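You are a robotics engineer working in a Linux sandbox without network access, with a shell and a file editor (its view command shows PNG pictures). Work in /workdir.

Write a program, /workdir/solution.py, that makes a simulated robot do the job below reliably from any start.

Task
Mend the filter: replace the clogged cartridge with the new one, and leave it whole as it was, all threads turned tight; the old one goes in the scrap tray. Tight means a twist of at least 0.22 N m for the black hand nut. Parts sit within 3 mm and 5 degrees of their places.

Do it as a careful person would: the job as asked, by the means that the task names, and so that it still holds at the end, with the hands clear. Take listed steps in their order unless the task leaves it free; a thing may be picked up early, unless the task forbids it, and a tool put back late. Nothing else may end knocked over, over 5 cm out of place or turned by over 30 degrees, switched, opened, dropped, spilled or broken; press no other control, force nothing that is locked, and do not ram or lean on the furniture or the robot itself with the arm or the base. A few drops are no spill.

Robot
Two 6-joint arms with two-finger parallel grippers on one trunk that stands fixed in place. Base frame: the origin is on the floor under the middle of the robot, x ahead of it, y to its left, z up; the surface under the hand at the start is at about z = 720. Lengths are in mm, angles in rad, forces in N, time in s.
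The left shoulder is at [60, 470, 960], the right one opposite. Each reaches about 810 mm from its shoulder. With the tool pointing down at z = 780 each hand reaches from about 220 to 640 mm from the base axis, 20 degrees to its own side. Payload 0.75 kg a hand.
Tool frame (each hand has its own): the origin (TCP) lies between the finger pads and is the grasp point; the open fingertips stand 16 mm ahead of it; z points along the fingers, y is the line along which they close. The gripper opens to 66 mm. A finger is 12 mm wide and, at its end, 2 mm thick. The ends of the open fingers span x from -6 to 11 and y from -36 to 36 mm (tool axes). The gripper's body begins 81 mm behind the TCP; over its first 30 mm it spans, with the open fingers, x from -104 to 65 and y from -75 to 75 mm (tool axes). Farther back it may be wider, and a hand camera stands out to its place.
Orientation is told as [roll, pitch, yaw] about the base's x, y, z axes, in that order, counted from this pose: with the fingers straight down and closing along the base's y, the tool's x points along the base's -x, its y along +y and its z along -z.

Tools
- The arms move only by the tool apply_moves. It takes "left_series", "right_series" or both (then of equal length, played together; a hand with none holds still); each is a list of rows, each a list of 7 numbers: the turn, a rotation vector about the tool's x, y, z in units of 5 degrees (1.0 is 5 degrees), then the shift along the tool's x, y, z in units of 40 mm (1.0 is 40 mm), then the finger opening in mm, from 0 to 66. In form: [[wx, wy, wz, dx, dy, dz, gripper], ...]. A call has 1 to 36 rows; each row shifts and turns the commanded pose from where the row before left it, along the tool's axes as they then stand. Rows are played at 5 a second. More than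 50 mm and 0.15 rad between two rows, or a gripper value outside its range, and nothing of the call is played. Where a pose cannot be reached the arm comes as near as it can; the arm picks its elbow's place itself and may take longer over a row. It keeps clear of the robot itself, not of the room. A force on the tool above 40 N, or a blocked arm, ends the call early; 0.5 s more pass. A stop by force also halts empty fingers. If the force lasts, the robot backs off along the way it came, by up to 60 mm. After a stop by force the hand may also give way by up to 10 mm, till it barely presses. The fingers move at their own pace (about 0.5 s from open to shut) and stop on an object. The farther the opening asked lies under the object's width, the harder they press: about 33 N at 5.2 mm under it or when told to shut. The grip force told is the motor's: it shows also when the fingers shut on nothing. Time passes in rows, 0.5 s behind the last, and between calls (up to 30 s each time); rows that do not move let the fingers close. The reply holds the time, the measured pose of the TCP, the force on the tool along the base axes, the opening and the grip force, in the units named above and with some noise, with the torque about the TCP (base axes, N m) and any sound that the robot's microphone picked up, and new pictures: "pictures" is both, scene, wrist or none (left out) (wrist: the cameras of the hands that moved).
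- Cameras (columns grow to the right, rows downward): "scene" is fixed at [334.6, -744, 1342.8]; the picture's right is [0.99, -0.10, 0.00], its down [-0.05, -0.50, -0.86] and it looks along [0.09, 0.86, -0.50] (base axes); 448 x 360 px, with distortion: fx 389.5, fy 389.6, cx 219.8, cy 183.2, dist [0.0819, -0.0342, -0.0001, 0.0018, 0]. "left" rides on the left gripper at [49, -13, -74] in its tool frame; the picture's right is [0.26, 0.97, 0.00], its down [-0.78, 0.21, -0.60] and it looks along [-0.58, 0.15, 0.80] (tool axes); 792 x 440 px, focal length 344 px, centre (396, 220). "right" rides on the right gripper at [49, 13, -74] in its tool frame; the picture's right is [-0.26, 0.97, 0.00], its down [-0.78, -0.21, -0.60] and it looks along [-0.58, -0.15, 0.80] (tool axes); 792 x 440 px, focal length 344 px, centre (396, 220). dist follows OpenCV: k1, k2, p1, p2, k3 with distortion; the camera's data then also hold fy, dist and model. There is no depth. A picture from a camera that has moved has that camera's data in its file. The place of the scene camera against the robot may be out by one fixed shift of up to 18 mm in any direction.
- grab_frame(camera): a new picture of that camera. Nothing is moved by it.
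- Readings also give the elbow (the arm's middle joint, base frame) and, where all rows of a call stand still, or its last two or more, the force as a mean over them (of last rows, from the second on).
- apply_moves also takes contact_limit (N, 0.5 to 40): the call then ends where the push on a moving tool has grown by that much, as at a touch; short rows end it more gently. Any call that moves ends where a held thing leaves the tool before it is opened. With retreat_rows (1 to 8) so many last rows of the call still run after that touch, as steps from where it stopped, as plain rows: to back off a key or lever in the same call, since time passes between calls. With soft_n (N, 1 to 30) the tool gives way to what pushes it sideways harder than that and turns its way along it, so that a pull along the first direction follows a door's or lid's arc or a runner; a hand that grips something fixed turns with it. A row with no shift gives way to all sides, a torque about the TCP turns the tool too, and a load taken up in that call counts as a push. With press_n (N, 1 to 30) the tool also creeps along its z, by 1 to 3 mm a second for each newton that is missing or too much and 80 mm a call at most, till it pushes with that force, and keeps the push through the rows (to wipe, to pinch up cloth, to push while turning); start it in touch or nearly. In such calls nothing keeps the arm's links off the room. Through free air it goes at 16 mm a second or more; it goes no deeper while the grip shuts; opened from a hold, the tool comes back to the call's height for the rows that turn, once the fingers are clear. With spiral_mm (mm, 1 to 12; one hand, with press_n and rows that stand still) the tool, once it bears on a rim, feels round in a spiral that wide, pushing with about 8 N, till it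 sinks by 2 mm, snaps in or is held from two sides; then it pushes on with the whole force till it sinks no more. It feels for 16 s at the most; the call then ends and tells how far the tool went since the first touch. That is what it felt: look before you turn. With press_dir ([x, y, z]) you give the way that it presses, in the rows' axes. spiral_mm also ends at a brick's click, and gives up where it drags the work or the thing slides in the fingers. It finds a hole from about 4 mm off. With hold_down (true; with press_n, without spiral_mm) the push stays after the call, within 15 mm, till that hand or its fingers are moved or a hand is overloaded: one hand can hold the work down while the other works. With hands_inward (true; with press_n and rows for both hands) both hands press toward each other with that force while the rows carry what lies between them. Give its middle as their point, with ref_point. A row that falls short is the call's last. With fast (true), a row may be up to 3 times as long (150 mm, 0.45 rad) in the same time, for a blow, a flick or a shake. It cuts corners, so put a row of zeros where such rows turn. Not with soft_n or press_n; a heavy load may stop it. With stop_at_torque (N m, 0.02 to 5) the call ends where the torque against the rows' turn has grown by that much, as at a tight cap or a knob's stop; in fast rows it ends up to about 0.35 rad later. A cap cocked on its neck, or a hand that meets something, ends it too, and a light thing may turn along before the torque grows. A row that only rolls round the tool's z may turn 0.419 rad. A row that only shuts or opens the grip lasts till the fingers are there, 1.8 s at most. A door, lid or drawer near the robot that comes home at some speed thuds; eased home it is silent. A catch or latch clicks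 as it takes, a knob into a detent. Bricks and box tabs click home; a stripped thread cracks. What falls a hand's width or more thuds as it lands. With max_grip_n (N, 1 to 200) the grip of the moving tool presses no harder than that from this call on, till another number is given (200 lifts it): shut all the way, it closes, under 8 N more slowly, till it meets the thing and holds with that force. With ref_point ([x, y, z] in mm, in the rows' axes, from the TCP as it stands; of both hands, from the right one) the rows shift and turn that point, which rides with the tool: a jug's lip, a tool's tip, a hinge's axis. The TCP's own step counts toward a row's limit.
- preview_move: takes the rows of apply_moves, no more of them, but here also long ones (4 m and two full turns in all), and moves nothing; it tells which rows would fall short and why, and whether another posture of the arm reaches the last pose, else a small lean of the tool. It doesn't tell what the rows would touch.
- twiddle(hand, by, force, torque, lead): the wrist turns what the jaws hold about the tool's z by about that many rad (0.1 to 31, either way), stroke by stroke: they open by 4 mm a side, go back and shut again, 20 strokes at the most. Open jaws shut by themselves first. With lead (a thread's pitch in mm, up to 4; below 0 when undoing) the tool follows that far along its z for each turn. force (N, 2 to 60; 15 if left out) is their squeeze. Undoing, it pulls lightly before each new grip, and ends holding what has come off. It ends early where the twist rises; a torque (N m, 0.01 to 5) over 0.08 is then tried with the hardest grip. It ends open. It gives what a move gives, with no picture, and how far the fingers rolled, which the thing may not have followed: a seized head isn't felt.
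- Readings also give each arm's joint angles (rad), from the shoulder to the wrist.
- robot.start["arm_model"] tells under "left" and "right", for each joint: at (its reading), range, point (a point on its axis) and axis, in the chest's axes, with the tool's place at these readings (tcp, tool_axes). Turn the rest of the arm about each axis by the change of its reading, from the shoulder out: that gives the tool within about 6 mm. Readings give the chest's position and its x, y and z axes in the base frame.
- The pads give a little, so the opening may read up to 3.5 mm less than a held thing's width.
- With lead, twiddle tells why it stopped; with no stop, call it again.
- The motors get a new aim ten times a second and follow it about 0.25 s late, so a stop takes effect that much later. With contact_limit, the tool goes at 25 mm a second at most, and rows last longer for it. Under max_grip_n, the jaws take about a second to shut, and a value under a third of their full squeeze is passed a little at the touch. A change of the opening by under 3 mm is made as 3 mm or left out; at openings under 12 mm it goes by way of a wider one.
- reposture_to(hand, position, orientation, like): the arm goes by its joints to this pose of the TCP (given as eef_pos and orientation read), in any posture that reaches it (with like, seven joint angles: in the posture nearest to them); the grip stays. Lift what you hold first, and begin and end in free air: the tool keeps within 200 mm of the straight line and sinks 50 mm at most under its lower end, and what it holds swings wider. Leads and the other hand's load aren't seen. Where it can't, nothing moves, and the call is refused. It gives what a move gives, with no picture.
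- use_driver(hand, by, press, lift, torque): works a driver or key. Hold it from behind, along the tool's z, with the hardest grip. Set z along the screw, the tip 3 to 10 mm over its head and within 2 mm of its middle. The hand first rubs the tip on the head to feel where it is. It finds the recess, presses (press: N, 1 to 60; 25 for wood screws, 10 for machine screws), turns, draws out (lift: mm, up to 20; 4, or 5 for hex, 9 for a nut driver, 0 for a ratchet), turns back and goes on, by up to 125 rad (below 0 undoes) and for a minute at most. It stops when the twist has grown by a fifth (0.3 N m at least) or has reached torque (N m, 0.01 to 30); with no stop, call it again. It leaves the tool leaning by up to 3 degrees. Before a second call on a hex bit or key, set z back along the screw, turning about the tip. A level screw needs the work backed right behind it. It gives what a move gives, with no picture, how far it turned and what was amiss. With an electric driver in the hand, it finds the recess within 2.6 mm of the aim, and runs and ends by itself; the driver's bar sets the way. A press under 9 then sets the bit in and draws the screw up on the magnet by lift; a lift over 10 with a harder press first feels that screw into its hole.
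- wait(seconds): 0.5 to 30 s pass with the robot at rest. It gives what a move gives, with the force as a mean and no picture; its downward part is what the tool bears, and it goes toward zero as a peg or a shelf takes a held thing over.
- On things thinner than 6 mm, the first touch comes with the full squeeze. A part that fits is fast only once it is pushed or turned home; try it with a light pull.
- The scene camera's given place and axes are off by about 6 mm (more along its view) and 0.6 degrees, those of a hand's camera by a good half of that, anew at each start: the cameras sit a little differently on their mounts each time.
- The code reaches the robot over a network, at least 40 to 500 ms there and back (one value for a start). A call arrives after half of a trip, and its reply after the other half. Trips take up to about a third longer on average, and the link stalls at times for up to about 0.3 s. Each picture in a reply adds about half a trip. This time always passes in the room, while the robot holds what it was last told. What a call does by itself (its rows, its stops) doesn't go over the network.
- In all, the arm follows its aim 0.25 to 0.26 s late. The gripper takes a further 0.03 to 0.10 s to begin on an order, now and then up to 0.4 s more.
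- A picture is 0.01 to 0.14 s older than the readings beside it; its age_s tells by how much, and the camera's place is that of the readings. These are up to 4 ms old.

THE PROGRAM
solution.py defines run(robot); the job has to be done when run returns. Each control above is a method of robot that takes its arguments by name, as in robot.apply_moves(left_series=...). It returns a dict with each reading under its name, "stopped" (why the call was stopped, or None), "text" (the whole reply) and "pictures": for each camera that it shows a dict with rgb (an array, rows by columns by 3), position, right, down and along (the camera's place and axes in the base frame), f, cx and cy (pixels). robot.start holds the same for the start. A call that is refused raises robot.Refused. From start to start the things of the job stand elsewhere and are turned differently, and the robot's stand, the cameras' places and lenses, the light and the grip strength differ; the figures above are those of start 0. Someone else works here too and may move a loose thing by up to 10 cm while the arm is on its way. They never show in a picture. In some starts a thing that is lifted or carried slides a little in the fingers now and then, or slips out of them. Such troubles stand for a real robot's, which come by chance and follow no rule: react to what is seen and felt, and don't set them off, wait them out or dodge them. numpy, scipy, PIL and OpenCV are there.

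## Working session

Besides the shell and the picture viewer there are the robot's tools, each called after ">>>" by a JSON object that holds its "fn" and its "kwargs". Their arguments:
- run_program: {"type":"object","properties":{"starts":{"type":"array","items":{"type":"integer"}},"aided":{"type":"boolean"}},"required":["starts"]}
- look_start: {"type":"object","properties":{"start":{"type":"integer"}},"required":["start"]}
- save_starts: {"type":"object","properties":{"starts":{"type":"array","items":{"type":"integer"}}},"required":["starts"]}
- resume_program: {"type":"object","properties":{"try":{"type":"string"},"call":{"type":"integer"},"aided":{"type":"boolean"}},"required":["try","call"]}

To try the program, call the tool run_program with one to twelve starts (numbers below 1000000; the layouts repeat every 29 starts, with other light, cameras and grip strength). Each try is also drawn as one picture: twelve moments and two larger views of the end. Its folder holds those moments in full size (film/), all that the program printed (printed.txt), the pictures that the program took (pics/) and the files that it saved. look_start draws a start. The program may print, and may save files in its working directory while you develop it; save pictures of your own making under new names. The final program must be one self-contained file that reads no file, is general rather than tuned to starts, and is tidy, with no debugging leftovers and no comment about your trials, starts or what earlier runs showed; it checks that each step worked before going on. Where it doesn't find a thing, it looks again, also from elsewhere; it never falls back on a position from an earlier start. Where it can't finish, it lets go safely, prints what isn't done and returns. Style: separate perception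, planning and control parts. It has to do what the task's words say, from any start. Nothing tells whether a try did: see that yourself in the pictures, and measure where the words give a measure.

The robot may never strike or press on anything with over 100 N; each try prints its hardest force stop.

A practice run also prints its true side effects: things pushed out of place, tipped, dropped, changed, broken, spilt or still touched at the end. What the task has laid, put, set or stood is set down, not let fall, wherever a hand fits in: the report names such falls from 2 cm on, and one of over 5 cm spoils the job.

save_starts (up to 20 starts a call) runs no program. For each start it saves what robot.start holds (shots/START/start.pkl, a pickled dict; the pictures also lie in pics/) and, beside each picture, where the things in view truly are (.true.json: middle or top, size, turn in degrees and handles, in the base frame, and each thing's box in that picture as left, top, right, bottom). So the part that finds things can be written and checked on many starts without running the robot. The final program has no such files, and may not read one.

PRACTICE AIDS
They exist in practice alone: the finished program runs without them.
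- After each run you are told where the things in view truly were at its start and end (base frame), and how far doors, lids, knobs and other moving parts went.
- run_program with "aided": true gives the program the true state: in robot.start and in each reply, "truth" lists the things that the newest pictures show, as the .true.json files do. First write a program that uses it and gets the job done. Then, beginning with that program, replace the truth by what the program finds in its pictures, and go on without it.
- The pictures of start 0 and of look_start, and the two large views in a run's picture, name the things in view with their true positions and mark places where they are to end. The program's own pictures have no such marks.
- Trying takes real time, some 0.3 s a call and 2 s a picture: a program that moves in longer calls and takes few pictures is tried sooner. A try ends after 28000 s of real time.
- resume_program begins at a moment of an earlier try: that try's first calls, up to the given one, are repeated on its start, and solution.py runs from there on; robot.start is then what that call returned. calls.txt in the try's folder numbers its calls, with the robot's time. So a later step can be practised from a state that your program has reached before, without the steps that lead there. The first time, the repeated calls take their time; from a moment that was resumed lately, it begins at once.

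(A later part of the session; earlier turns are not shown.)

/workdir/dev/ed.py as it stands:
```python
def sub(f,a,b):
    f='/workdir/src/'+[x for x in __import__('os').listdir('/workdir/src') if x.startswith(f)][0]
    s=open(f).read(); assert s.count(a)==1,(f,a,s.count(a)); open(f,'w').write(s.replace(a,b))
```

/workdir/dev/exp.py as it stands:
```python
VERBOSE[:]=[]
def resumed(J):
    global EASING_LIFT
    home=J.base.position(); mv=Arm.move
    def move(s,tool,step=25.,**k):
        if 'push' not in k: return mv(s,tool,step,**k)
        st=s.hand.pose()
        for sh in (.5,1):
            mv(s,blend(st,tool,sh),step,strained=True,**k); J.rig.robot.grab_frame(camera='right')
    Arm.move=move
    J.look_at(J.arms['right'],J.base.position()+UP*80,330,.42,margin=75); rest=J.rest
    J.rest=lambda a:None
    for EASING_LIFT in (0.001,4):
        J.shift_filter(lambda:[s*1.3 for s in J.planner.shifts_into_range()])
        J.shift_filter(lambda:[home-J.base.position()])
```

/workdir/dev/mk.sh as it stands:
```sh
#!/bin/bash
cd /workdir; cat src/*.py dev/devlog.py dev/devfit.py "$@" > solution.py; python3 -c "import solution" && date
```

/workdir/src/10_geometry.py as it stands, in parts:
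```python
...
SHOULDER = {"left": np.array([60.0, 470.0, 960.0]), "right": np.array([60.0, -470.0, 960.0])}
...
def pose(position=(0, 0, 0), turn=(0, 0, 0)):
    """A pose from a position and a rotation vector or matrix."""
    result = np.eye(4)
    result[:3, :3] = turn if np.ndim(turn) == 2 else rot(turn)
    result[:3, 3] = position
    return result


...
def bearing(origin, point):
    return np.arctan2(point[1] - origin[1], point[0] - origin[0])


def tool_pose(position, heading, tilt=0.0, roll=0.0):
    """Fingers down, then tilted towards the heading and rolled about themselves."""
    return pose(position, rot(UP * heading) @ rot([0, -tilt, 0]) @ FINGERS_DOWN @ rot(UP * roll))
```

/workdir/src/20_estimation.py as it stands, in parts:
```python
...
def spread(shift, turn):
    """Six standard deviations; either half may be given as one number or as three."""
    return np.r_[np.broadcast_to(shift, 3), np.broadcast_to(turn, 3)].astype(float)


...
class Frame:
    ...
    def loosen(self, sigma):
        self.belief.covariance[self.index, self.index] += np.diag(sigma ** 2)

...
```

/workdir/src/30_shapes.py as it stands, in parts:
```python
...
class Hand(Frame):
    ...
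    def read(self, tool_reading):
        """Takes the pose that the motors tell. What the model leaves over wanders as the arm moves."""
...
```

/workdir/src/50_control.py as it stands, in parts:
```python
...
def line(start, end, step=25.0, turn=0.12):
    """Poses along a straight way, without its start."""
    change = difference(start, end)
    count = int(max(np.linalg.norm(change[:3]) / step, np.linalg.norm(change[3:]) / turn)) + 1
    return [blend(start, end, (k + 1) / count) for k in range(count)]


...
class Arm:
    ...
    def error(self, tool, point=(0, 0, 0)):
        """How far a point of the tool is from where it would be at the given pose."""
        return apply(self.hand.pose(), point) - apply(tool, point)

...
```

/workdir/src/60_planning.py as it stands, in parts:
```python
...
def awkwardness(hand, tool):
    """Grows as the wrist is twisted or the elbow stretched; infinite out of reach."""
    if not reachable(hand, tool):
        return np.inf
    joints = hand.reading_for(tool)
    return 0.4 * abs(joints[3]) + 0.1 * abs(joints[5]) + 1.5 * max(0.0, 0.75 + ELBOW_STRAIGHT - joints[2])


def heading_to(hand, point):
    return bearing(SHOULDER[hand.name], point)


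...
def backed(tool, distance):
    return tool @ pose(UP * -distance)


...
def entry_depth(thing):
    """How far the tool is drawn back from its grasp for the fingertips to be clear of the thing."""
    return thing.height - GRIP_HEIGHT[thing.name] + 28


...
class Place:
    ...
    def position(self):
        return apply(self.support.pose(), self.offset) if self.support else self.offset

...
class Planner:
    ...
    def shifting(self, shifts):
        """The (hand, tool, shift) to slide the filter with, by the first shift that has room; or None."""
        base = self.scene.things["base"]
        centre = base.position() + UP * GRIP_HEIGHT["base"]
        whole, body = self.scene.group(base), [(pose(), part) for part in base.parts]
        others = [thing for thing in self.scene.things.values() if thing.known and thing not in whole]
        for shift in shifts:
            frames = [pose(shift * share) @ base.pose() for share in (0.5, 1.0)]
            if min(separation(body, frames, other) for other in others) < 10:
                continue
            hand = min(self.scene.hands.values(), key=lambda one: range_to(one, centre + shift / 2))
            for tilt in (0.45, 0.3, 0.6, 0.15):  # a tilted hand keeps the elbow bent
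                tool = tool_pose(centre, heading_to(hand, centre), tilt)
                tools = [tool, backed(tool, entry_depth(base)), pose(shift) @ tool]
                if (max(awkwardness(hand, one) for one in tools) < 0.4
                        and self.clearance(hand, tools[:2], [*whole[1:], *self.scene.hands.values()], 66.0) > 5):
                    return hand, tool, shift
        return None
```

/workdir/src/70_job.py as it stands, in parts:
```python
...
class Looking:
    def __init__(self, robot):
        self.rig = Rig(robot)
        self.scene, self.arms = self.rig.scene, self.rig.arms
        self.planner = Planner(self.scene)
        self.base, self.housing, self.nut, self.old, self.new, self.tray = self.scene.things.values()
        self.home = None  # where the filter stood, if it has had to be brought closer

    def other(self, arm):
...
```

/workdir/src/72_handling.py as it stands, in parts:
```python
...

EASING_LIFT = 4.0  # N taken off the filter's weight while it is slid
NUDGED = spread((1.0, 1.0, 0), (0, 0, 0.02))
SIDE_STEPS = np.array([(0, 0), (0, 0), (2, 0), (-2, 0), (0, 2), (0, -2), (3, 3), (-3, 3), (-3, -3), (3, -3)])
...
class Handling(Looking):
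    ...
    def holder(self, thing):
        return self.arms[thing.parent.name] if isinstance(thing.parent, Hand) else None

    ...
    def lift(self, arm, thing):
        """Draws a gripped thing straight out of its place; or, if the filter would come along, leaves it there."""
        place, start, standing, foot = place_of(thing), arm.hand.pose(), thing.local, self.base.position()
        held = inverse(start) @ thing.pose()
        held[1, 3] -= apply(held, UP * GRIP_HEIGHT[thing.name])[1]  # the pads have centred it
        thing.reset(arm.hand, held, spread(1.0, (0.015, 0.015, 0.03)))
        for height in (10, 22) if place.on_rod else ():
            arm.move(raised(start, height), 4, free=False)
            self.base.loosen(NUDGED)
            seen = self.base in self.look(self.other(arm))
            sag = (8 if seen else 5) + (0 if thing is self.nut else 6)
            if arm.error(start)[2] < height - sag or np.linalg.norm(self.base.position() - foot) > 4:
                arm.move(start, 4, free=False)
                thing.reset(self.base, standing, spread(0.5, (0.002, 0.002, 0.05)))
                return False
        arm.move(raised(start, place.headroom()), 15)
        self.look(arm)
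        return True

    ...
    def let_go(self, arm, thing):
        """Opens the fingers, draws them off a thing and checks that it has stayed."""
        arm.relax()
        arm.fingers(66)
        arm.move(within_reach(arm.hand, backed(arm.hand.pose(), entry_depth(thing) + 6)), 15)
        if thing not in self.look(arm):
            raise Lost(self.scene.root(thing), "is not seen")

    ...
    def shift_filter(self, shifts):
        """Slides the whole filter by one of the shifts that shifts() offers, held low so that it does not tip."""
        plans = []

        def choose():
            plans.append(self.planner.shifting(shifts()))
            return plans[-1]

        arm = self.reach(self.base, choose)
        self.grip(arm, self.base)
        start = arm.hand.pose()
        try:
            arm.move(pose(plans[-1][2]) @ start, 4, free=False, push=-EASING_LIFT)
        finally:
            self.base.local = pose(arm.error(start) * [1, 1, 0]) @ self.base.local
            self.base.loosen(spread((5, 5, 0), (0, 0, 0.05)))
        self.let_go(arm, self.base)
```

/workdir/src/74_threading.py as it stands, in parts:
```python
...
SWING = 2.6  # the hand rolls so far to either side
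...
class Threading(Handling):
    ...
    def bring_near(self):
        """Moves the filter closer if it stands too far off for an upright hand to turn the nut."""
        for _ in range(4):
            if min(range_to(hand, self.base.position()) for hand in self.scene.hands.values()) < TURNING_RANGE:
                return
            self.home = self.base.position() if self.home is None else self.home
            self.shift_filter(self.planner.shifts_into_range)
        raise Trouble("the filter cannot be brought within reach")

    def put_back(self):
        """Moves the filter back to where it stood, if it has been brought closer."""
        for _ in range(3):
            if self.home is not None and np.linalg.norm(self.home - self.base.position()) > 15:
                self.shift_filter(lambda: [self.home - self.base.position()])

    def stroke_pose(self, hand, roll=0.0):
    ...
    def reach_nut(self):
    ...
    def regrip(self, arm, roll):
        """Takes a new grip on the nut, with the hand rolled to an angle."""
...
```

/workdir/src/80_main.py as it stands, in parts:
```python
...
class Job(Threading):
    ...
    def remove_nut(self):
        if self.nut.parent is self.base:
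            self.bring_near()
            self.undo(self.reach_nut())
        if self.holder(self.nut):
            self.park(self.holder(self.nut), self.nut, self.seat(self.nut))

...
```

```bash
cd /workdir && export OMP_NUM_THREADS=1 && cp -r src bak/src_1229e && cat > /tmp/e.py <<'E'
exec(open('/workdir/dev/ed.py').read())
sub('60','''        """The (hand, tool, shift) to slide the filter with, by the first shift that has room; or None."""
''','''        """The (hand, tool, shift) to slide the filter with, by the first shift that has room; or None.

        The pads are a hinge about the line on which they close, so the pull should go nearly along that line.
        """
''')
sub('60','''        for shift in shifts:
            frames =''','''        for swings, shift in product(((1.05, -1.05, 0.8, -0.8), (0.5, -0.5, 0.0)), shifts):
            frames =''')
sub('60','''            for tilt in (0.45, 0.3, 0.6, 0.15):  # a tilted hand keeps the elbow bent
                tool = tool_pose(centre, heading_to(hand, centre), tilt)
                tools = [tool, backed(tool, entry_depth(base)), pose(shift) @ tool]
                if (max(awkwardness(hand, one) for one in tools) < 0.4
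''','''            outward = shift * np.sign(shift @ (centre - SHOULDER[hand.name]))
            for swing, tilt in product(swings, (0.45, 0.6, 0.3)):  # a tilted hand keeps the elbow bent
                tool = tool_pose(centre, bearing((0, 0), outward) + swing, tilt)
                tools = [tool, backed(tool, entry_depth(base)), pose(shift) @ tool]
                if (max(awkwardness(hand, one) for one in tools) < 0.6
''')
sub('72','''        """Slides the whole filter by one of the shifts that shifts() offers, held low so that it does not tip."""
''','''        """Slides the filter by one of the shifts that shifts() offers, held low so that it does not tip."""
''')
sub('72','''        start = arm.hand.pose()
        try:
            arm.move(pose(plans[-1][2]) @ start, 4, free=False, push=-EASING_LIFT)
        finally:
            self.base.local = pose(arm.error(start) * [1, 1, 0]) @ self.base.local
            self.base.loosen(spread((5, 5, 0), (0, 0, 0.05)))
        self.let_go(arm, self.base)
''','''        start, lift = arm.hand.pose(), EASING_LIFT if self.nut.parent is self.base else 0.0
        try:
            arm.move(pose(plans[-1][2]) @ start, 4, free=False, push=-lift)
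        finally:
            self.shifted += arm.error(start) * [1, 1, 0]
            self.base.local = pose(arm.error(start) * [1, 1, 0]) @ self.base.local
            self.base.loosen(spread((5, 5, 0), (0, 0, 0.05)))
        reckoned = self.base.position()
        self.let_go(arm, self.base)
        self.shifted += self.base.position() - reckoned
''')
sub('74','''            self.home = self.base.position() if self.home is None else self.home
''','')
sub('74','''            if self.home is not None and np.linalg.norm(self.home - self.base.position()) > 15:
                self.shift_filter(lambda: [self.home - self.base.position()])
''','''            if np.linalg.norm(self.shifted) > 12:
                self.shift_filter(lambda: [-self.shifted])
''')
sub('70','''        self.home = None  # where the filter stood, if it has had to be brought closer
''','''        self.shifted = np.zeros(3)  # how far the filter has been slid to bring it closer
''')
sub('80','''        if self.nut.parent is self.base:
            self.bring_near()
            arm = self.reach_nut()
            self.regrip(arm, -SWING)
''','''        if not self.holder(self.nut):
            self.bring_near()
        if self.nut.parent is self.base:
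            arm = self.reach_nut()
            self.regrip(arm, -SWING)
''')
E
python3 /tmp/e.py; python3 dev/fake.py 1 5 11 15 18 22 6 2>&1 | cut -c1-220
```

```text
   slide ('right', np.float64(0.45), [0.69, 0.82, 1.16, 0.49, 1.04, -1.42], array([-16.8, -18.2,   0. ]))
   slide ('right', np.float64(0.45), [0.68, 0.74, 1.32, 0.51, 0.97, -1.47], array([16.8, 18.2, -0. ]))
The filter is mended.
1 bas r0.45 ->(430,-66) nut r0.00 ->(479,-300) hou r0.15 ->(379,-380) old l0.60 ->tray new r0.30 ->base hou r0.15 ->base nut r0.00 ->base bas r0.45 ->(447,-48) | calls 229 rows 1606 looks 93 cpu 2
   slide ('left', np.float64(0.45), [-0.79, 0.87, 1.06, 0.47, 1.08, -1.39], array([-30.5,  23.3,   0. ]))
   slide ('left', np.float64(0.45), [-0.8, 0.74, 1.32, 0.51, 0.97, -1.47], array([ 30.5, -23.3,  -0. ]))
The filter is mended.
5 bas l0.45 ->(495,137) nut l0.00 ->(380,280) hou l0.15 ->(340,70) old l0.15 ->tray new l0.45 ->base hou l0.15 ->base nut l0.00 ->base bas l0.45 ->(526,114) | calls 227 rows 1620 looks 93 cpu 2
   slide ('left', np.float64(0.45), [-1.03, 0.81, 1.17, 0.49, 1.04, -1.42], array([-14.9,  18.3,   0. ]))
   slide ('left', np.float64(0.45), [-1.04, 0.74, 1.32, 0.51, 0.97, -1.47], array([ 14.9, -18.3,  -0. ]))
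The filter is mended.
11 bas l0.45 ->(404,44) nut l0.00 ->(380,240) hou l0.15 ->(360,320) old l0.15 ->tray new r0.45 ->base hou l0.15 ->base nut l0.00 ->base bas l0.45 ->(419,25) | calls 228 rows 1612 looks 93 cpu 2
   slide ('left', np.float64(0.45), [-0.79, 0.91, 0.98, 0.47, 1.12, -1.37], array([-38.2,  29.5,   0. ]))
   slide ('left', np.float64(0.45), [-0.81, 0.74, 1.32, 0.51, 0.97, -1.47], array([ 38.2, -29.5,  -0. ]))
The filter is mended.
15 bas l0.45 ->(493,135) nut l0.00 ->(380,280) hou l0.15 ->(339,80) old l0.15 ->tray new r0.15 ->(380,-110) new l0.45 ->base hou l0.15 ->base nut l0.00 ->base bas l0.45 ->(531,105) | calls 243 rows 1746 looks 99 cpu 3
   slide ('left', np.float64(0.45), [-0.97, 0.82, 1.17, 0.49, 1.04, -1.42], array([-16.4,  17.9,   0. ]))
   slide ('left', np.float64(0.45), [-0.98, 0.74, 1.32, 0.51, 0.97, -1.47], array([ 16.4, -17.9,  -0. ]))
The filter is mended.
18 bas l0.45 ->(430,66) nut l0.00 ->(380,270) hou l0.15 ->(340,199) old l0.15 ->tray new r0.45 ->base hou l0.15 ->base nut l0.00 ->base bas l0.45 ->(447,48) | calls 228 rows 1579 looks 93 cpu 2
   slide ('left', np.float64(0.45), [-0.97, 0.86, 1.09, 0.48, 1.07, -1.39], array([-23.6,  25.7,   0. ]))
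   slide ('left', np.float64(0.45), [-0.98, 0.74, 1.32, 0.51, 0.97, -1.47], array([ 23.6, -25.7,  -0. ]))
The filter is mended.
22 bas l0.45 ->(430,66) nut l0.00 ->(380,260) hou l0.15 ->(340,190) old l0.15 ->tray new l0.15 ->base hou l0.15 ->base nut l0.00 ->base bas l0.45 ->(454,40) | calls 227 rows 1557 looks 93 cpu 2
The filter is mended.
6 nut l0.00 ->(380,250) hou l0.30 ->(340,130) old l0.15 ->tray new r0.60 ->base hou l0.30 ->base nut l0.00 ->base | calls 208 rows 1444 looks 87 cpu 2
```

```bash
cd /workdir && cat dev/devlog.py dev/devfit.py | cut -c1-220; ls runs | tail -12; head -5 runs/025_start63/calls.txt; ls runs/025_start63
```

```text
# ---- development wrapper (not part of the final program) ----
import pickle, time, traceback
class Logged:
    def __init__(s, robot):
        s.r = robot; s.start = robot.start; s.Refused = robot.Refused; s.log = []; s.rec('start', {}, robot.start)
    def rec(s, name, kw, r):
        d = {k: v for k, v in r.items() if k != 'pictures'}
        d['pictures'] = {c: {**{k: v for k, v in p.items() if k != 'rgb'}, 'png': cv2.imencode('.png', p['rgb'][..., ::-1])[1]} for c, p in (r.get('pictures') or {}).items()}
        s.log.append((name, kw, d))
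    def note(s, **kw): s.log[-1][2].setdefault('notes', []).append(kw)
    def __getattr__(s, name):
        def f(**kw):
            r = getattr(s.r, name)(**kw); s.rec(name, kw, r); return r
        return f
    def save(s): pickle.dump(s.log, open('log.pkl', 'wb'))
np.set_printoptions(precision=1, suppress=True, linewidth=200)
np.set_printoptions(precision=1, suppress=True, linewidth=200)
_run0=Fit.run; FITS=[]
def _run(s,*a,**k):
    r=_run0(s,*a,**k)
    if r is not None and not (r and isinstance(s.things[0],Hand)): FITS.append('%s%s %d %.2f %.1f'%(s.things[0].name[:4].strip(),'' if r else ' NO',s.count,s.support,s.surprise))
    return r
Fit.run=_run
def snapshot(J):
    S=J.scene
    return dict(cov=S.belief.covariance.copy(),frames=[(S.belief.frames.index(f.parent) if f.parent else None,f.local) for f in S.belief.frames],known=[t.known for t in S.things.values()],
        readings=[h.linkage.reading for h in S.hands.values()],gaps=[h.gap for h in S.hands.values()],bare=S.bare.copy(),wood=dict(S.wood),
        arms=[{k:np.copy(v) if isinstance(v,np.ndarray) else v for k,v in vars(a).items() if k not in('rig','hand')} for a in J.arms.values()])
def restore(J,st):
    S=J.scene; F=S.belief.frames; S.belief.covariance=st['cov'].astype(float)
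    for f,(p,l) in zip(F,st['frames']): f.parent=None if p is None else F[p]; f.local=l
    for t,k in zip(S.things.values(),st['known']): t.known=k
    for h,r,g in zip(S.hands.values(),st['readings'],st['gaps']): h.linkage.reading=r; h.gap=g
    S.bare=st['bare']; S.wood=st['wood']
    for a,v in zip(J.arms.values(),st['arms']): vars(a).update(v)
_look0=Looking.look
def _look(s,arm,*a,**k):
    FITS.clear(); r=_look0(s,arm,*a,**k); rb=s.rig.robot
    print('#%d'%(len(rb.log)-1),arm.side[0],' | '.join(FITS[:9]),*['  [%s %s lean %.1f]'%(t.name[:4],t.position()-s.base.position(),np.degrees(lean(t.pose()))) for t in s.scene.things.values() if isinstance(t.parent,Hand
    if VERBOSE: truth(s.rig,VERBOSE)
    rb.note(state=snapshot(s))
    return r
Looking.look=_look
VERBOSE=[]
def traced(cls,*names):
    for n in names:
        def wrap(f,n=n):
            def g(s,*a,**k):
                rig=s.rig; tag=' '.join(str(getattr(x,'name',getattr(x,'side',''))) if not isinstance(x,(int,float)) else '%.2f'%x for x in a)
                if cls is not Arm: print('#%d t%.0f > %s %s'%(len(rig.robot.log)-1,rig.reply['clock'],n,tag))
                r=f(s,*a,**k)
                if cls is Arm: state(s,'%s %s -> %s'%(n,tag,str(r)[:60]))
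                elif isinstance(r,(bool,float,np.bool_)): print('    < %s %s'%(n,r))
                return r
            return g
        if hasattr(cls,n): setattr(cls,n,wrap(getattr(cls,n)))
def show(S,names):
    for n in names:
        t=S.things[n]; print('   ',n,t.position(),'yaw %.1f'%np.degrees(np.arctan2(t.pose()[1,0],t.pose()[0,0])))
def truth(rig,names):
    d=rig.robot.log[-1][2]; ts=d.get('truth',[]); b=[t for t in ts if 'base' in t['name']]; o=np.zeros(3)
    if b: y=np.radians(b[0]['yaw']); o=np.array(b[0]['centre'])-rot(UP*y)@[43.3,9,77]
    print('      T',*['%s %s y%s t%s |'%(t['name'][:9],np.array(t['centre'])-(o if 'base' not in t['name'] else 0),t['yaw'],t.get('tilt')) for t in ts if 'centre' in t and any(n in t['name'] for n in names)])
def state(arm,tag=''):
    print('#%d'%(len(arm.rig.robot.log)-1),tag,arm.hand.position(),'Fz',arm.value('ft_force')[2],'Tz',arm.value('wrist_torque')[2],'gap',arm.hand.gap,'q5 %.3f'%arm.hand.linkage.reading[5],(arm.rig.reply['stopped'] or '')
019_start55
020_start55
021_start44
021_start51
022_start44
023_start73
023_start83
024_start60
024_start63
024_start70
024_start84
025_start63
1 0.8 s reposture_to
2 1.0 s grab_frame
3 3.7 s reposture_to
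4 3.8 s grab_frame
5 6.8 s apply_moves
calls.txt
film
film.png
log.pkl
pics
printed.txt
solution.py
trace.txt
```

```bash
cd /workdir && wc -l runs/025_start63/calls.txt && sed -i 's/for EASING_LIFT in (0.001,4):/for EASING_LIFT in (4,0.001):/' dev/exp.py && dev/mk.sh dev/snapdata.py dev/full.py dev/exp.py && grep -n "" runs/025_start63/calls.txt | sed -n '20,34p'; python3 dev/tr.py 024_start63 20 34 | cut -c1-120
```

```text
96 runs/025_start63/calls.txt
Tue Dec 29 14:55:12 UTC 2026
20:20 39.6 s apply_moves
21:21 39.8 s grab_frame
22:22 41.2 s reposture_to
23:23 44.9 s apply_moves
24:24 45.0 s grab_frame
25:25 48.1 s apply_moves
26:26 51.9 s apply_moves
27:27 52.0 s grab_frame
28:28 53.3 s reposture_to
29:29 55.4 s apply_moves
30:30 55.6 s grab_frame
31:31 58.0 s apply_moves
32:32 58.1 s grab_frame
33:33 60.0 s apply_moves
34:34 61.9 s apply_moves
20 l n10 roll -0.58 g66 pos [434.3 94.4 997 ] F [-2 2 -2.] Tz 0.03 q5 0.70 gap 66.0 
21 look l est [523.4 116.3] y-122 nh -0.0
22 reposture_to
23 l n15 roll 1.19 g66 pos [473.2 192.2 993 ] F [8 -7 0.] Tz 0.02 q5 -0.69 gap 66.0 
24 look l est [523.1 116.5] y-122 nh -0.0
25 l n9 roll -0.60 g66 pos [445.5 144.9 990.7] F [-3 1 -2.] Tz 0.04 q5 0.02 gap 66.0 
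26 look l est [523.1 116.4] y-122 nh -0.0
27 reposture_to
28 l n7 roll -0.01 g66 pos [493.4 142.1 977.9] F [7 -6 2.] Tz 0.02 q5 -0.03 gap 66.0 
29 look l est [523.1 116.5] y-122 nh -0.1
30 l n6 roll -0.00 g66 pos [514.8 126.3 919.8] F [-0 2 -2.] Tz 0.00 q5 -0.03 gap 66.0 
31 look l est [523 116.6] y-122 nh -0.1
32 l n4 roll 0.00 g66 pos [513.5 124 919.6] F [-5 3 -1.] Tz 0.00 q5 -0.03 gap 66.0 
33 l n4 roll -0.01 g66 pos [514.3 126 919.5] F [-5 4 -4.] Tz 0.02 q5 -0.02 gap 66.0 
```

>>> {"fn": "resume_program", "kwargs": {"try": "024_start63", "call": 25, "aided": true}}

```text
start 63: the program ran to its end; ended at 154 s after 73 calls; force stops 0; side effects: none; picture: runs/026_start63/film.png
truly, at the start (base frame, mm): water filter base middle [511.0, 73.0, 797.0], turned -122.0 degrees; new cartridge middle [413.0, -91.0, 770.0], turned -1.0 degrees; clear filter housing middle [526.0, 114.0, 805.0], turned -122.0 degrees; black hand nut middle [526.0, 114.0, 877.0], turned -122.0 degrees; clogged cartridge middle [526.0, 114.0, 804.0], turned -122.0 degrees; filter scrap top [610.0, 290.0, 724.0], turned -87.0 degrees
truly, at the end (base frame, mm): water filter base middle [508.0, 77.0, 797.0], turned -122.0 degrees; new cartridge middle [413.0, -91.0, 770.0], turned -1.0 degrees; clear filter housing middle [523.0, 118.0, 805.0], turned -122.0 degrees; black hand nut middle [523.0, 118.0, 877.0], turned -122.0 degrees; clogged cartridge middle [523.0, 118.0, 804.0], turned -122.0 degrees; filter scrap top [610.0, 290.0, 724.0], turned -87.0 degrees; scrap tray middle [610.0, 290.0, 737.0], turned -87.0 degrees; leaflet middle [876.0, 162.0, 853.0], turned -84.0 degrees
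settles [8 2 1 1] calls 74 t 153.8

AT []
```

```bash
cd /workdir && python3 dev/tr.py 026_start63 0 74 | grep -E " g0 |look r" | cut -c1-120
```

```text
2 look r rod [526.3 114.5 720 ] y-122 t0 N [526 114 877.] y-122 t0 H [526 114 805.] y-122 t0 est [523.4 116.4] y-122 nh 
12 l n2 roll 0.00 g0 pos [522.8 115.8 823.6] F [6 -6 2.] Tz 0.27 q5 1.37 gap 57.8 
13 l n10 roll -0.01 g0 pos [506.5 128.5 824.2] F [17 -16 -7.] Tz 0.19 q5 1.43 gap 57.8 
14 look r rod [509.3 126.5 721 ] y-122 t1 N [508 127 878.] y-122 t1 H [509 127 806.] y-122 t1
15 l n11 roll -0.00 g0 pos [487.5 143.2 823.9] F [15 -15 -8.] Tz 0.15 q5 1.48 gap 57.8 
16 look r rod [490.6 141.8 721 ] y-121 t1 N [490 142 878.] y-121 t1 H [491 141 806.] y-121 t1
17 l n1 roll -0.01 g0 pos [487.4 143.3 823.8] F [3 -3 0.] Tz 0.14 q5 1.48 gap 57.8 
31 l n2 roll 0.00 g0 pos [489.9 143.1 822.2] F [7 -6 0.] Tz 0.12 q5 1.45 gap 58.0 
32 l n10 roll -0.00 g0 pos [504.5 130.7 822.6] F [-17 15 0.] Tz -0.22 q5 1.40 gap 58.0 
33 look r rod [506.3 129.5 720 ] y-122 t1 N [506 129 877.] y-122 t1 H [506 129 805.] y-122 t1
34 l n11 roll 0.00 g0 pos [522.8 116.2 822.8] F [-18 17 -1.] Tz -0.23 q5 1.34 gap 58.0 
35 look r rod [524.3 115.5 720 ] y-122 t0 N [525 114 877.] y-122 t0 H [524 114 805.] y-122 t0
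36 l n1 roll 0.01 g0 pos [522.6 116.2 822.9] F [-14 14 -4.] Tz -0.20 q5 1.35 gap 58.0 
47 l n2 roll 0.00 g0 pos [520.4 117.2 823.8] F [2 -3 0.] Tz 0.19 q5 1.38 gap 58.0 
48 l n10 roll -0.00 g0 pos [504.8 129 824.5] F [17 -16 -4.] Tz 0.19 q5 1.43 gap 58.0 
49 look r rod [508.3 127.5 721 ] y-122 t1 N [506 128 878.] y-122 t1 H [508 127 806.] y-122 t1
50 l n10 roll -0.00 g0 pos [488.9 142.2 824.8] F [14 -13 -4.] Tz 0.19 q5 1.47 gap 58.0 
51 look r rod [493.3 140.5 721 ] y-122 t1 N [491 141 878.] y-122 t1 H [492 140 806.] y-122 t1
52 l n1 roll -0.01 g0 pos [488.8 142.2 824.8] F [0 -0 0.] Tz 0.13 q5 1.47 gap 58.0 
65 l n2 roll 0.00 g0 pos [491.7 141.3 821.9] F [-6 9 -1.] Tz -0.18 q5 1.46 gap 57.8 
66 l n10 roll 0.00 g0 pos [506.3 131.3 822.6] F [-17 16 6.] Tz -0.26 q5 1.40 gap 57.8 
67 look r rod [507.3 130.5 721 ] y-122 t1 N [509 129 878.] y-122 t1 H [508 130 806.] y-122 t1
68 l n10 roll 0.00 g0 pos [522.8 118.9 822.2] F [-18 17 4.] Tz -0.26 q5 1.36 gap 57.8 
69 look r rod [524.3 117.5 720 ] y-122 t1 N [525 117 878.] y-122 t1 H [524 117 806.] y-122 t1
70 l n1 roll 0.01 g0 pos [522.9 118.9 822.2] F [6 -6 -0.] Tz 0.00 q5 1.36 gap 57.8 
```

```bash
cd /workdir && cat > /tmp/e.py <<'E'
exec(open('/workdir/dev/ed.py').read())
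sub('72','''EASING_LIFT = 4.0  # N taken off the filter's weight while it is slid
''','')
sub('72','''        start, lift = arm.hand.pose(), EASING_LIFT if self.nut.parent is self.base else 0.0
''','''        start = arm.hand.pose()
''')
sub('72',''', 4, free=False, push=-lift)''',''', 4, free=False)''')
E
python3 /tmp/e.py; dev/mk.sh dev/full.py
```

```text
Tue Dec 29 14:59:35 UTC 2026
```

>>> {"fn": "run_program", "kwargs": {"starts": [113,102,109,145]}}

```text
start 113: the program ran to its end; ended at 790 s after 411 calls; force stops 0; side effects: none; picture: runs/027_start113/film.png
truly, at the start (base frame, mm): water filter base middle [541.0, -270.0, 797.0], turned -70.0 degrees; new cartridge middle [461.0, -4.0, 770.0], turned 34.0 degrees; clear filter housing middle [518.0, -232.0, 805.0], turned -70.0 degrees; black hand nut middle [518.0, -232.0, 877.0], turned -70.0 degrees; clogged cartridge middle [518.0, -232.0, 804.0], turned -70.0 degrees; filter scrap top [610.0, 90.0, 724.0], turned -87.0 degrees; scrap tray middle [610.0, 90.0, 737.0], turned -87.0 degrees
truly, at the end (base frame, mm): water filter base middle [542.0, -271.0, 797.0], turned -66.0 degrees; new cartridge middle [516.0, -235.0, 804.0], turned 32.0 degrees; clear filter housing middle [516.0, -235.0, 805.0], turned -69.0 degrees; black hand nut middle [516.0, -236.0, 877.0], turned -49.0 degrees; clogged cartridge middle [612.0, 88.0, 774.0], turned -28.0 degrees; filter scrap top [610.0, 90.0, 724.0], turned -87.0 degrees
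settles [22 10  4  2  2  3] calls 412 t 789.6
< height_over 0.82 | < height_over 0.46 | < height_over 0.67 | #404 twist 0.64 | The filter is mended.
AT []

start 102: the program ran to its end; ended at 722 s after 441 calls; force stops 0; side effects: none; picture: runs/027_start102/film.png
truly, at the start (base frame, mm): water filter base middle [507.0, 69.0, 797.0], turned -136.0 degrees; new cartridge middle [562.0, -261.0, 770.0], turned 149.0 degrees; clear filter housing middle [531.0, 105.0, 805.0], turned -136.0 degrees; black hand nut middle [531.0, 105.0, 877.0], turned -136.0 degrees; clogged cartridge middle [531.0, 105.0, 804.0], turned -136.0 degrees; filter scrap top [610.0, 290.0, 724.0], turned -87.0 degrees; scrap tray middle [610.0, 290.0, 737.0], turned -87.0 degrees
truly, at the end (base frame, mm): water filter base middle [503.0, 76.0, 797.0], turned -133.0 degrees; new cartridge middle [526.0, 113.0, 804.0], turned 178.0 degrees; clear filter housing middle [525.0, 113.0, 805.0], turned -129.0 degrees; black hand nut middle [526.0, 114.0, 877.0], turned -40.0 degrees; clogged cartridge middle [613.0, 291.0, 774.0], turned -98.0 degrees; filter scrap top [610.0, 290.0, 724.0], turned -87.0 degrees
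settles [27 14  5  0  1  2] calls 442 t 721.9
< height_over -0.1 | < approach False | < height_over 0.19 | < height_over -0.3 | #419 twist 0.57 | The filter is mended.
AT []

start 109: the program ran to its end; ended at 746 s after 416 calls; force stops 0; side effects: none; picture: runs/027_start109/film.png
truly, at the start (base frame, mm): water filter base middle [483.0, 7.0, 797.0], turned -61.0 degrees; new cartridge middle [289.0, -64.0, 770.0], turned -170.0 degrees; clear filter housing middle [454.0, 40.0, 805.0], turned -61.0 degrees; black hand nut middle [454.0, 40.0, 877.0], turned -61.0 degrees; clogged cartridge middle [454.0, 40.0, 804.0], turned -61.0 degrees; filter scrap top [510.0, 240.0, 724.0], turned -87.0 degrees; scrap tray middle [510.0, 240.0, 737.0], turned -87.0 degrees
truly, at the end (base frame, mm): water filter base middle [477.0, 21.0, 797.0], turned -57.0 degrees; new cartridge middle [446.0, 53.0, 804.0], turned -155.0 degrees; clear filter housing middle [447.0, 52.0, 805.0], turned -59.0 degrees; black hand nut middle [446.0, 52.0, 877.0], turned 13.0 degrees; clogged cartridge middle [513.0, 240.0, 774.0], turned -37.0 degrees; filter scrap top [510.0, 240.0, 724.0], turned -87.0 degrees; scrap tray middle [510.0, 240.0, 737.0], turned -87.0 degrees
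settles [30  9  6  1  0  2] calls 417 t 745.5
< height_over 0.12 | < height_over -0.0 | < height_over 0.22 | #394 twist 0.33 | #395 twist 0.44 | The filter is mended.
AT []

start 145: the program ran to its end; ended at 773 s after 456 calls; force stops 0; side effects: none; picture: runs/027_start145/film.png
truly, at the start (base frame, mm): water filter base middle [504.0, -175.0, 797.0], turned -76.0 degrees; new cartridge middle [315.0, -67.0, 770.0], turned 46.0 degrees; clear filter housing middle [485.0, -136.0, 805.0], turned -76.0 degrees; black hand nut middle [485.0, -136.0, 877.0], turned -76.0 degrees; clogged cartridge middle [485.0, -136.0, 804.0], turned -76.0 degrees; filter scrap top [560.0, 190.0, 724.0], turned -87.0 degrees
truly, at the end (base frame, mm): water filter base middle [522.0, -172.0, 797.0], turned -63.0 degrees; new cartridge middle [494.0, -138.0, 804.0], turned 12.0 degrees; clear filter housing middle [494.0, -138.0, 805.0], turned -52.0 degrees; black hand nut middle [494.0, -138.0, 877.0], turned -49.0 degrees; clogged cartridge middle [563.0, 189.0, 774.0], turned -69.0 degrees; filter scrap top [560.0, 190.0, 724.0], turned -87.0 degrees
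settles [28 12  4  4  1  1] calls 457 t 773.4
Trouble: the fingers do not get down to their grip on the old cartridge | < height_over 0.68 | < height_over 1.83 | < height_over 2.61 | < height_over 0.18 | #448 twist 0.31 | #449 twist 0.48 | The filter is mended.
AT ['#200']
```

```bash
cd /workdir && cat dev/tr.py | cut -c1-250; python3 dev/tr.py 027_start113 385 412 | cut -c1-130; python3 dev/tr.py 027_start145 183 222 | cut -c1-130
```

```text
# compact trace: truth of base/nut at each look along with calls
exec(open('/workdir/dev/core.py').read())
L=load(sys.argv[1]); a,b=(int(x) for x in sys.argv[2:4]); last=None
for i,(nm,kw,d) in list(enumerate(L))[a:b]:
    T={t['name']:t for t in d.get('truth',[])}
    s=''
    if nm=='apply_moves':
        h=[k for k in kw if k.endswith('_series')][0][:-7]; R=np.array(kw[h+'_series'])
        s='%s n%d roll %.2f g%d %s pos %s F %s Tz %.2f q5 %.2f gap %.1f %s'%(h[0],len(R),R[:,2].sum()*np.radians(5),R[-1,6],kw.get('stop_at_torque',''),np.array(d[h+'_eef_pos']),np.array(d[h+'_ft_force']).round(),d[h+'_wrist_torque'][2],d[h+'_joint a
    elif nm=='grab_frame':
        s='look '+kw['camera'][0]
        B=T.get('water filter base')
        if B:
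            y=np.radians(B['yaw']); r=np.array(B['centre'])-rot(UP*y)@[43.3,9,77]; s+=' rod %s y%d t%s'%(r,B['yaw'],B['tilt'])
        for k,n in (('black hand nut','N'),('clear filter housing','H')):
            if k in T: s+=' %s %s y%d t%s'%(n,np.array(T[k]['centre']),T[k]['yaw'],T[k]['tilt'])
        for n in d.get('notes',[]):
            if 'state' in n:
                fr=n['state']['frames']; S=Scene(); k=S.belief.frames.index(S.things['base']); s+=' est %s y%.0f'%(fr[k][1][:2,3],yaw(fr[k][1])); k=S.belief.frames.index(S.things['nut']); s+=' nh %.1f'%(fr[k][1][2,3]-144)
    else: s=nm
    print(i,s.replace('. ',' ').replace('  ',' ').replace('  ',' ').replace('[ ','['))
385 r n27 roll 5.20 g0 0.12 pos [514.5 -231.8 885.7] F [-13 -6 3.] Tz 0.03 q5 2.64 gap 35.7 
386 r n1 roll -0.01 g0 pos [514.2 -231.9 885.9] F [-10 -5 -0.] Tz -0.02 q5 2.64 gap 35.7 
387 r n2 roll 0.00 g52 pos [513.8 -231.3 886.2] F [-3 -2 -3.] Tz 0.00 q5 2.64 gap 51.6 
388 r n13 roll -5.20 g52 pos [514.7 -231.3 886.8] F [10 5 1.] Tz 0.02 q5 -2.55 gap 51.6 
389 look r est [516.5 -236.1] y-71 nh 0.7
390 r n2 roll 0.00 g0 pos [514.8 -232.2 887 ] F [-3 -2 -0.] Tz 0.07 q5 -2.56 gap 35.7 
391 r n5 roll -0.00 g0 pos [514.8 -232.5 886.8] F [-3 -2 6.] Tz 0.06 q5 -2.56 gap 35.7 
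392 r n27 roll 5.20 g0 0.12 pos [516.4 -235.1 886.4] F [6 3 2.] Tz -0.31 q5 -0.68 gap 35.7 stopped in row 12 
393 r n1 roll 0.00 g0 pos [516.4 -235.2 886.3] F [5 2 2.] Tz -0.33 q5 -0.68 gap 35.7 
394 r n2 roll 0.00 g52 pos [516.5 -235.1 886.2] F [8 3 2.] Tz 0.00 q5 -0.68 gap 51.6 
395 reposture_to
396 r n5 roll -1.88 g52 pos [516.3 -235.7 885.9] F [4 1 -2.] Tz -0.01 q5 -2.55 gap 51.6 
397 look r est [518 -238.2] y-67 nh 0.4
398 r n4 roll -0.00 g52 pos [515.4 -234.4 884.9] F [-0 0 -3.] Tz -0.01 q5 -2.56 gap 51.6 
399 r n4 roll 0.00 g52 pos [513.9 -234.9 885.3] F [6 3 -2.] Tz -0.02 q5 -2.56 gap 51.6 
400 r n4 roll 0.00 g52 pos [514.9 -234.8 885.5] F [6 3 -1.] Tz -0.02 q5 -2.56 gap 51.6 
401 r n4 roll -0.00 g52 pos [516.6 -233.8 885.5] F [8 4 1.] Tz -0.03 q5 -2.56 gap 51.6 
402 r n2 roll 0.00 g0 pos [517 -234.8 885.6] F [-2 -2 0.] Tz 0.04 q5 -2.56 gap 34.8 
403 r n5 roll -0.00 g0 pos [516.9 -235 885.2] F [-8 -4 10.] Tz 0.00 q5 -2.56 gap 34.8 
404 r n2 roll 0.10 g0 pos [516.9 -235 885.2] F [0 -1 12.] Tz 0.64 q5 -2.52 gap 34.8 
405 r n1 roll -0.07 g0 pos [516.7 -235 885.4] F [-8 -3 -1.] Tz 0.02 q5 -2.52 gap 34.8 
406 r n1 roll 0.00 g0 pos [516.6 -235 885.4] F [-8 -2 -0.] Tz 0.00 q5 -2.52 gap 34.8 
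407 r n2 roll 0.00 g66 pos [516.9 -236.2 886 ] F [3 1 0.] Tz -0.05 q5 -2.52 gap 65.8 
408 r n6 roll -0.00 g66 pos [516.8 -236.9 922.5] F [4 2 -1.] Tz -0.02 q5 -2.53 gap 65.8 
409 look r est [518.1 -238.5] y-67 nh 0.4
410 l n20 roll -0.34 g66 pos [262.7 327.9 1059.3] F [-2 1 -0.] Tz 0.03 q5 0.03 gap 66.1 
411 r n25 roll 2.42 g66 pos [266.1 -320 1062.5] F [-2 -2 -0.] Tz 0.02 q5 0.05 gap 65.8 
183 r n4 roll 0.01 g0 pos [412 -31.9 797.2] F [0 -0 -1.] Tz -0.02 q5 -0.35 gap 43.4 
184 r n4 roll 0.00 g0 pos [413.4 -30.1 797.2] F [-2 -4 1.] Tz 0.02 q5 -0.35 gap 43.4 
185 r n6 roll -0.00 g0 pos [413.4 -30.1 797.2] F [-6 -8 -3.] Tz 0.06 q5 -0.35 gap 43.4 
186 r n1 roll 0.00 g0 pos [413.3 -30.2 797.3] F [-6 -7 -1.] Tz 0.01 q5 -0.35 gap 43.4 
187 r n2 roll 0.00 g66 pos [412.9 -30.6 797.3] F [-9 -10 -0.] Tz -0.02 q5 -0.35 gap 66.0 
188 r n7 roll -0.00 g66 pos [409.3 -35.8 853.5] F [2 2 -2.] Tz 0.02 q5 -0.35 gap 66.0 
189 look r est [493.5 -139.1] y-63 nh 576.0
190 r n19 roll 0.62 g66 pos [268.1 -322 1061.8] F [-2 -2 1.] Tz 0.00 q5 0.04 gap 66.0 
191 reposture_to
192 l n19 roll -0.36 g66 pos [393.4 -28.8 911.3] F [-11 19 -4.] Tz -0.04 q5 0.74 gap 66.0 
193 look l est [493.4 -139.1] y-64 nh 576.0
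194 l n6 roll 0.00 g66 pos [402.1 -30.2 846.8] F [-4 4 0.] Tz 0.03 q5 0.75 gap 66.0 
195 look l est [493.4 -139.1] y-64 nh 576.0
196 l n6 roll 0.00 g66 pos [406 -31.8 825 ] F [-10 16 -0.] Tz -0.02 q5 0.75 gap 66.0 
197 l n6 roll 0.00 g66 pos [410.4 -34.7 795.2] F [8 -12 0.] Tz 0.02 q5 0.75 gap 66.0 
198 l n4 roll -0.00 g66 pos [408.9 -32.5 792.3] F [-10 15 -2.] Tz -0.07 q5 0.75 gap 66.0 
199 l n4 roll 0.00 g66 pos [409 -33.6 792.3] F [11 -17 -2.] Tz 0.00 q5 0.75 gap 66.0 
200 l n4 roll 0.00 g66 pos [408.1 -32.4 789.7] F [12 -19 -4.] Tz 0.02 q5 0.75 gap 66.0 
201 reposture_to
202 l n2 roll 0.00 g66 pos [407.8 -31.5 790 ] F [-9 14 -1.] Tz -0.04 q5 0.75 gap 66.0 
203 l n8 roll -0.00 g66 pos [396.8 -27.1 848.8] F [1 1 -5.] Tz -0.04 q5 0.75 gap 66.0 
204 reposture_to
205 r n2 roll 0.00 g66 pos [268.4 -321.4 1061.4] F [1 2 1.] Tz -0.03 q5 0.04 gap 66.0 
206 l n26 roll 0.35 g66 pos [274.6 316.4 1063.9] F [4 -5 3.] Tz 0.01 q5 0.01 gap 66.0 
207 reposture_to
208 r n17 roll -0.62 g66 pos [405.6 -46.9 912.6] F [-8 -10 -4.] Tz 0.00 q5 -0.37 gap 66.0 
209 look r est [493.5 -139.1] y-64 nh 576.0
210 r n6 roll 0.00 g66 pos [409.5 -37.7 848.6] F [-6 -7 -1.] Tz 0.01 q5 -0.37 gap 66.0 
211 look r est [493.5 -139.1] y-64 nh 576.0
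212 r n4 roll 0.00 g66 pos [410.9 -36.3 848.5] F [3 4 -2.] Tz -0.02 q5 -0.36 gap 66.0 
213 r n6 roll -0.00 g66 pos [412.4 -33.7 823.7] F [2 2 -1.] Tz 0.08 q5 -0.38 gap 66.0 
214 r n6 roll 0.00 g66 pos [414 -30.8 795.7] F [-9 -10 -1.] Tz -0.08 q5 -0.37 gap 66.0 
215 r n2 roll 0.00 g0 pos [414.7 -29.4 795.9] F [1 0 -0.] Tz 0.05 q5 -0.37 gap 43.4 
216 r n7 roll -0.00 g0 pos [414.3 -30.2 836.8] F [2 2 -4.] Tz -0.03 q5 -0.37 gap 43.4 
217 look r est [493.5 -139.1] y-64 nh 576.0
218 r n12 roll -0.00 g0 pos [411 -32.2 958.9] F [-2 -4 -6.] Tz -0.01 q5 -0.34 gap 43.4 
219 look r est [493.5 -139.1] y-64 nh 576.0
220 r n8 roll 0.00 g0 pos [413.2 -31.6 840.7] F [3 3 -2.] Tz 0.04 q5 -0.36 gap 43.4 
221 look r est [493.5 -139.1] y-64 nh 576.0
```

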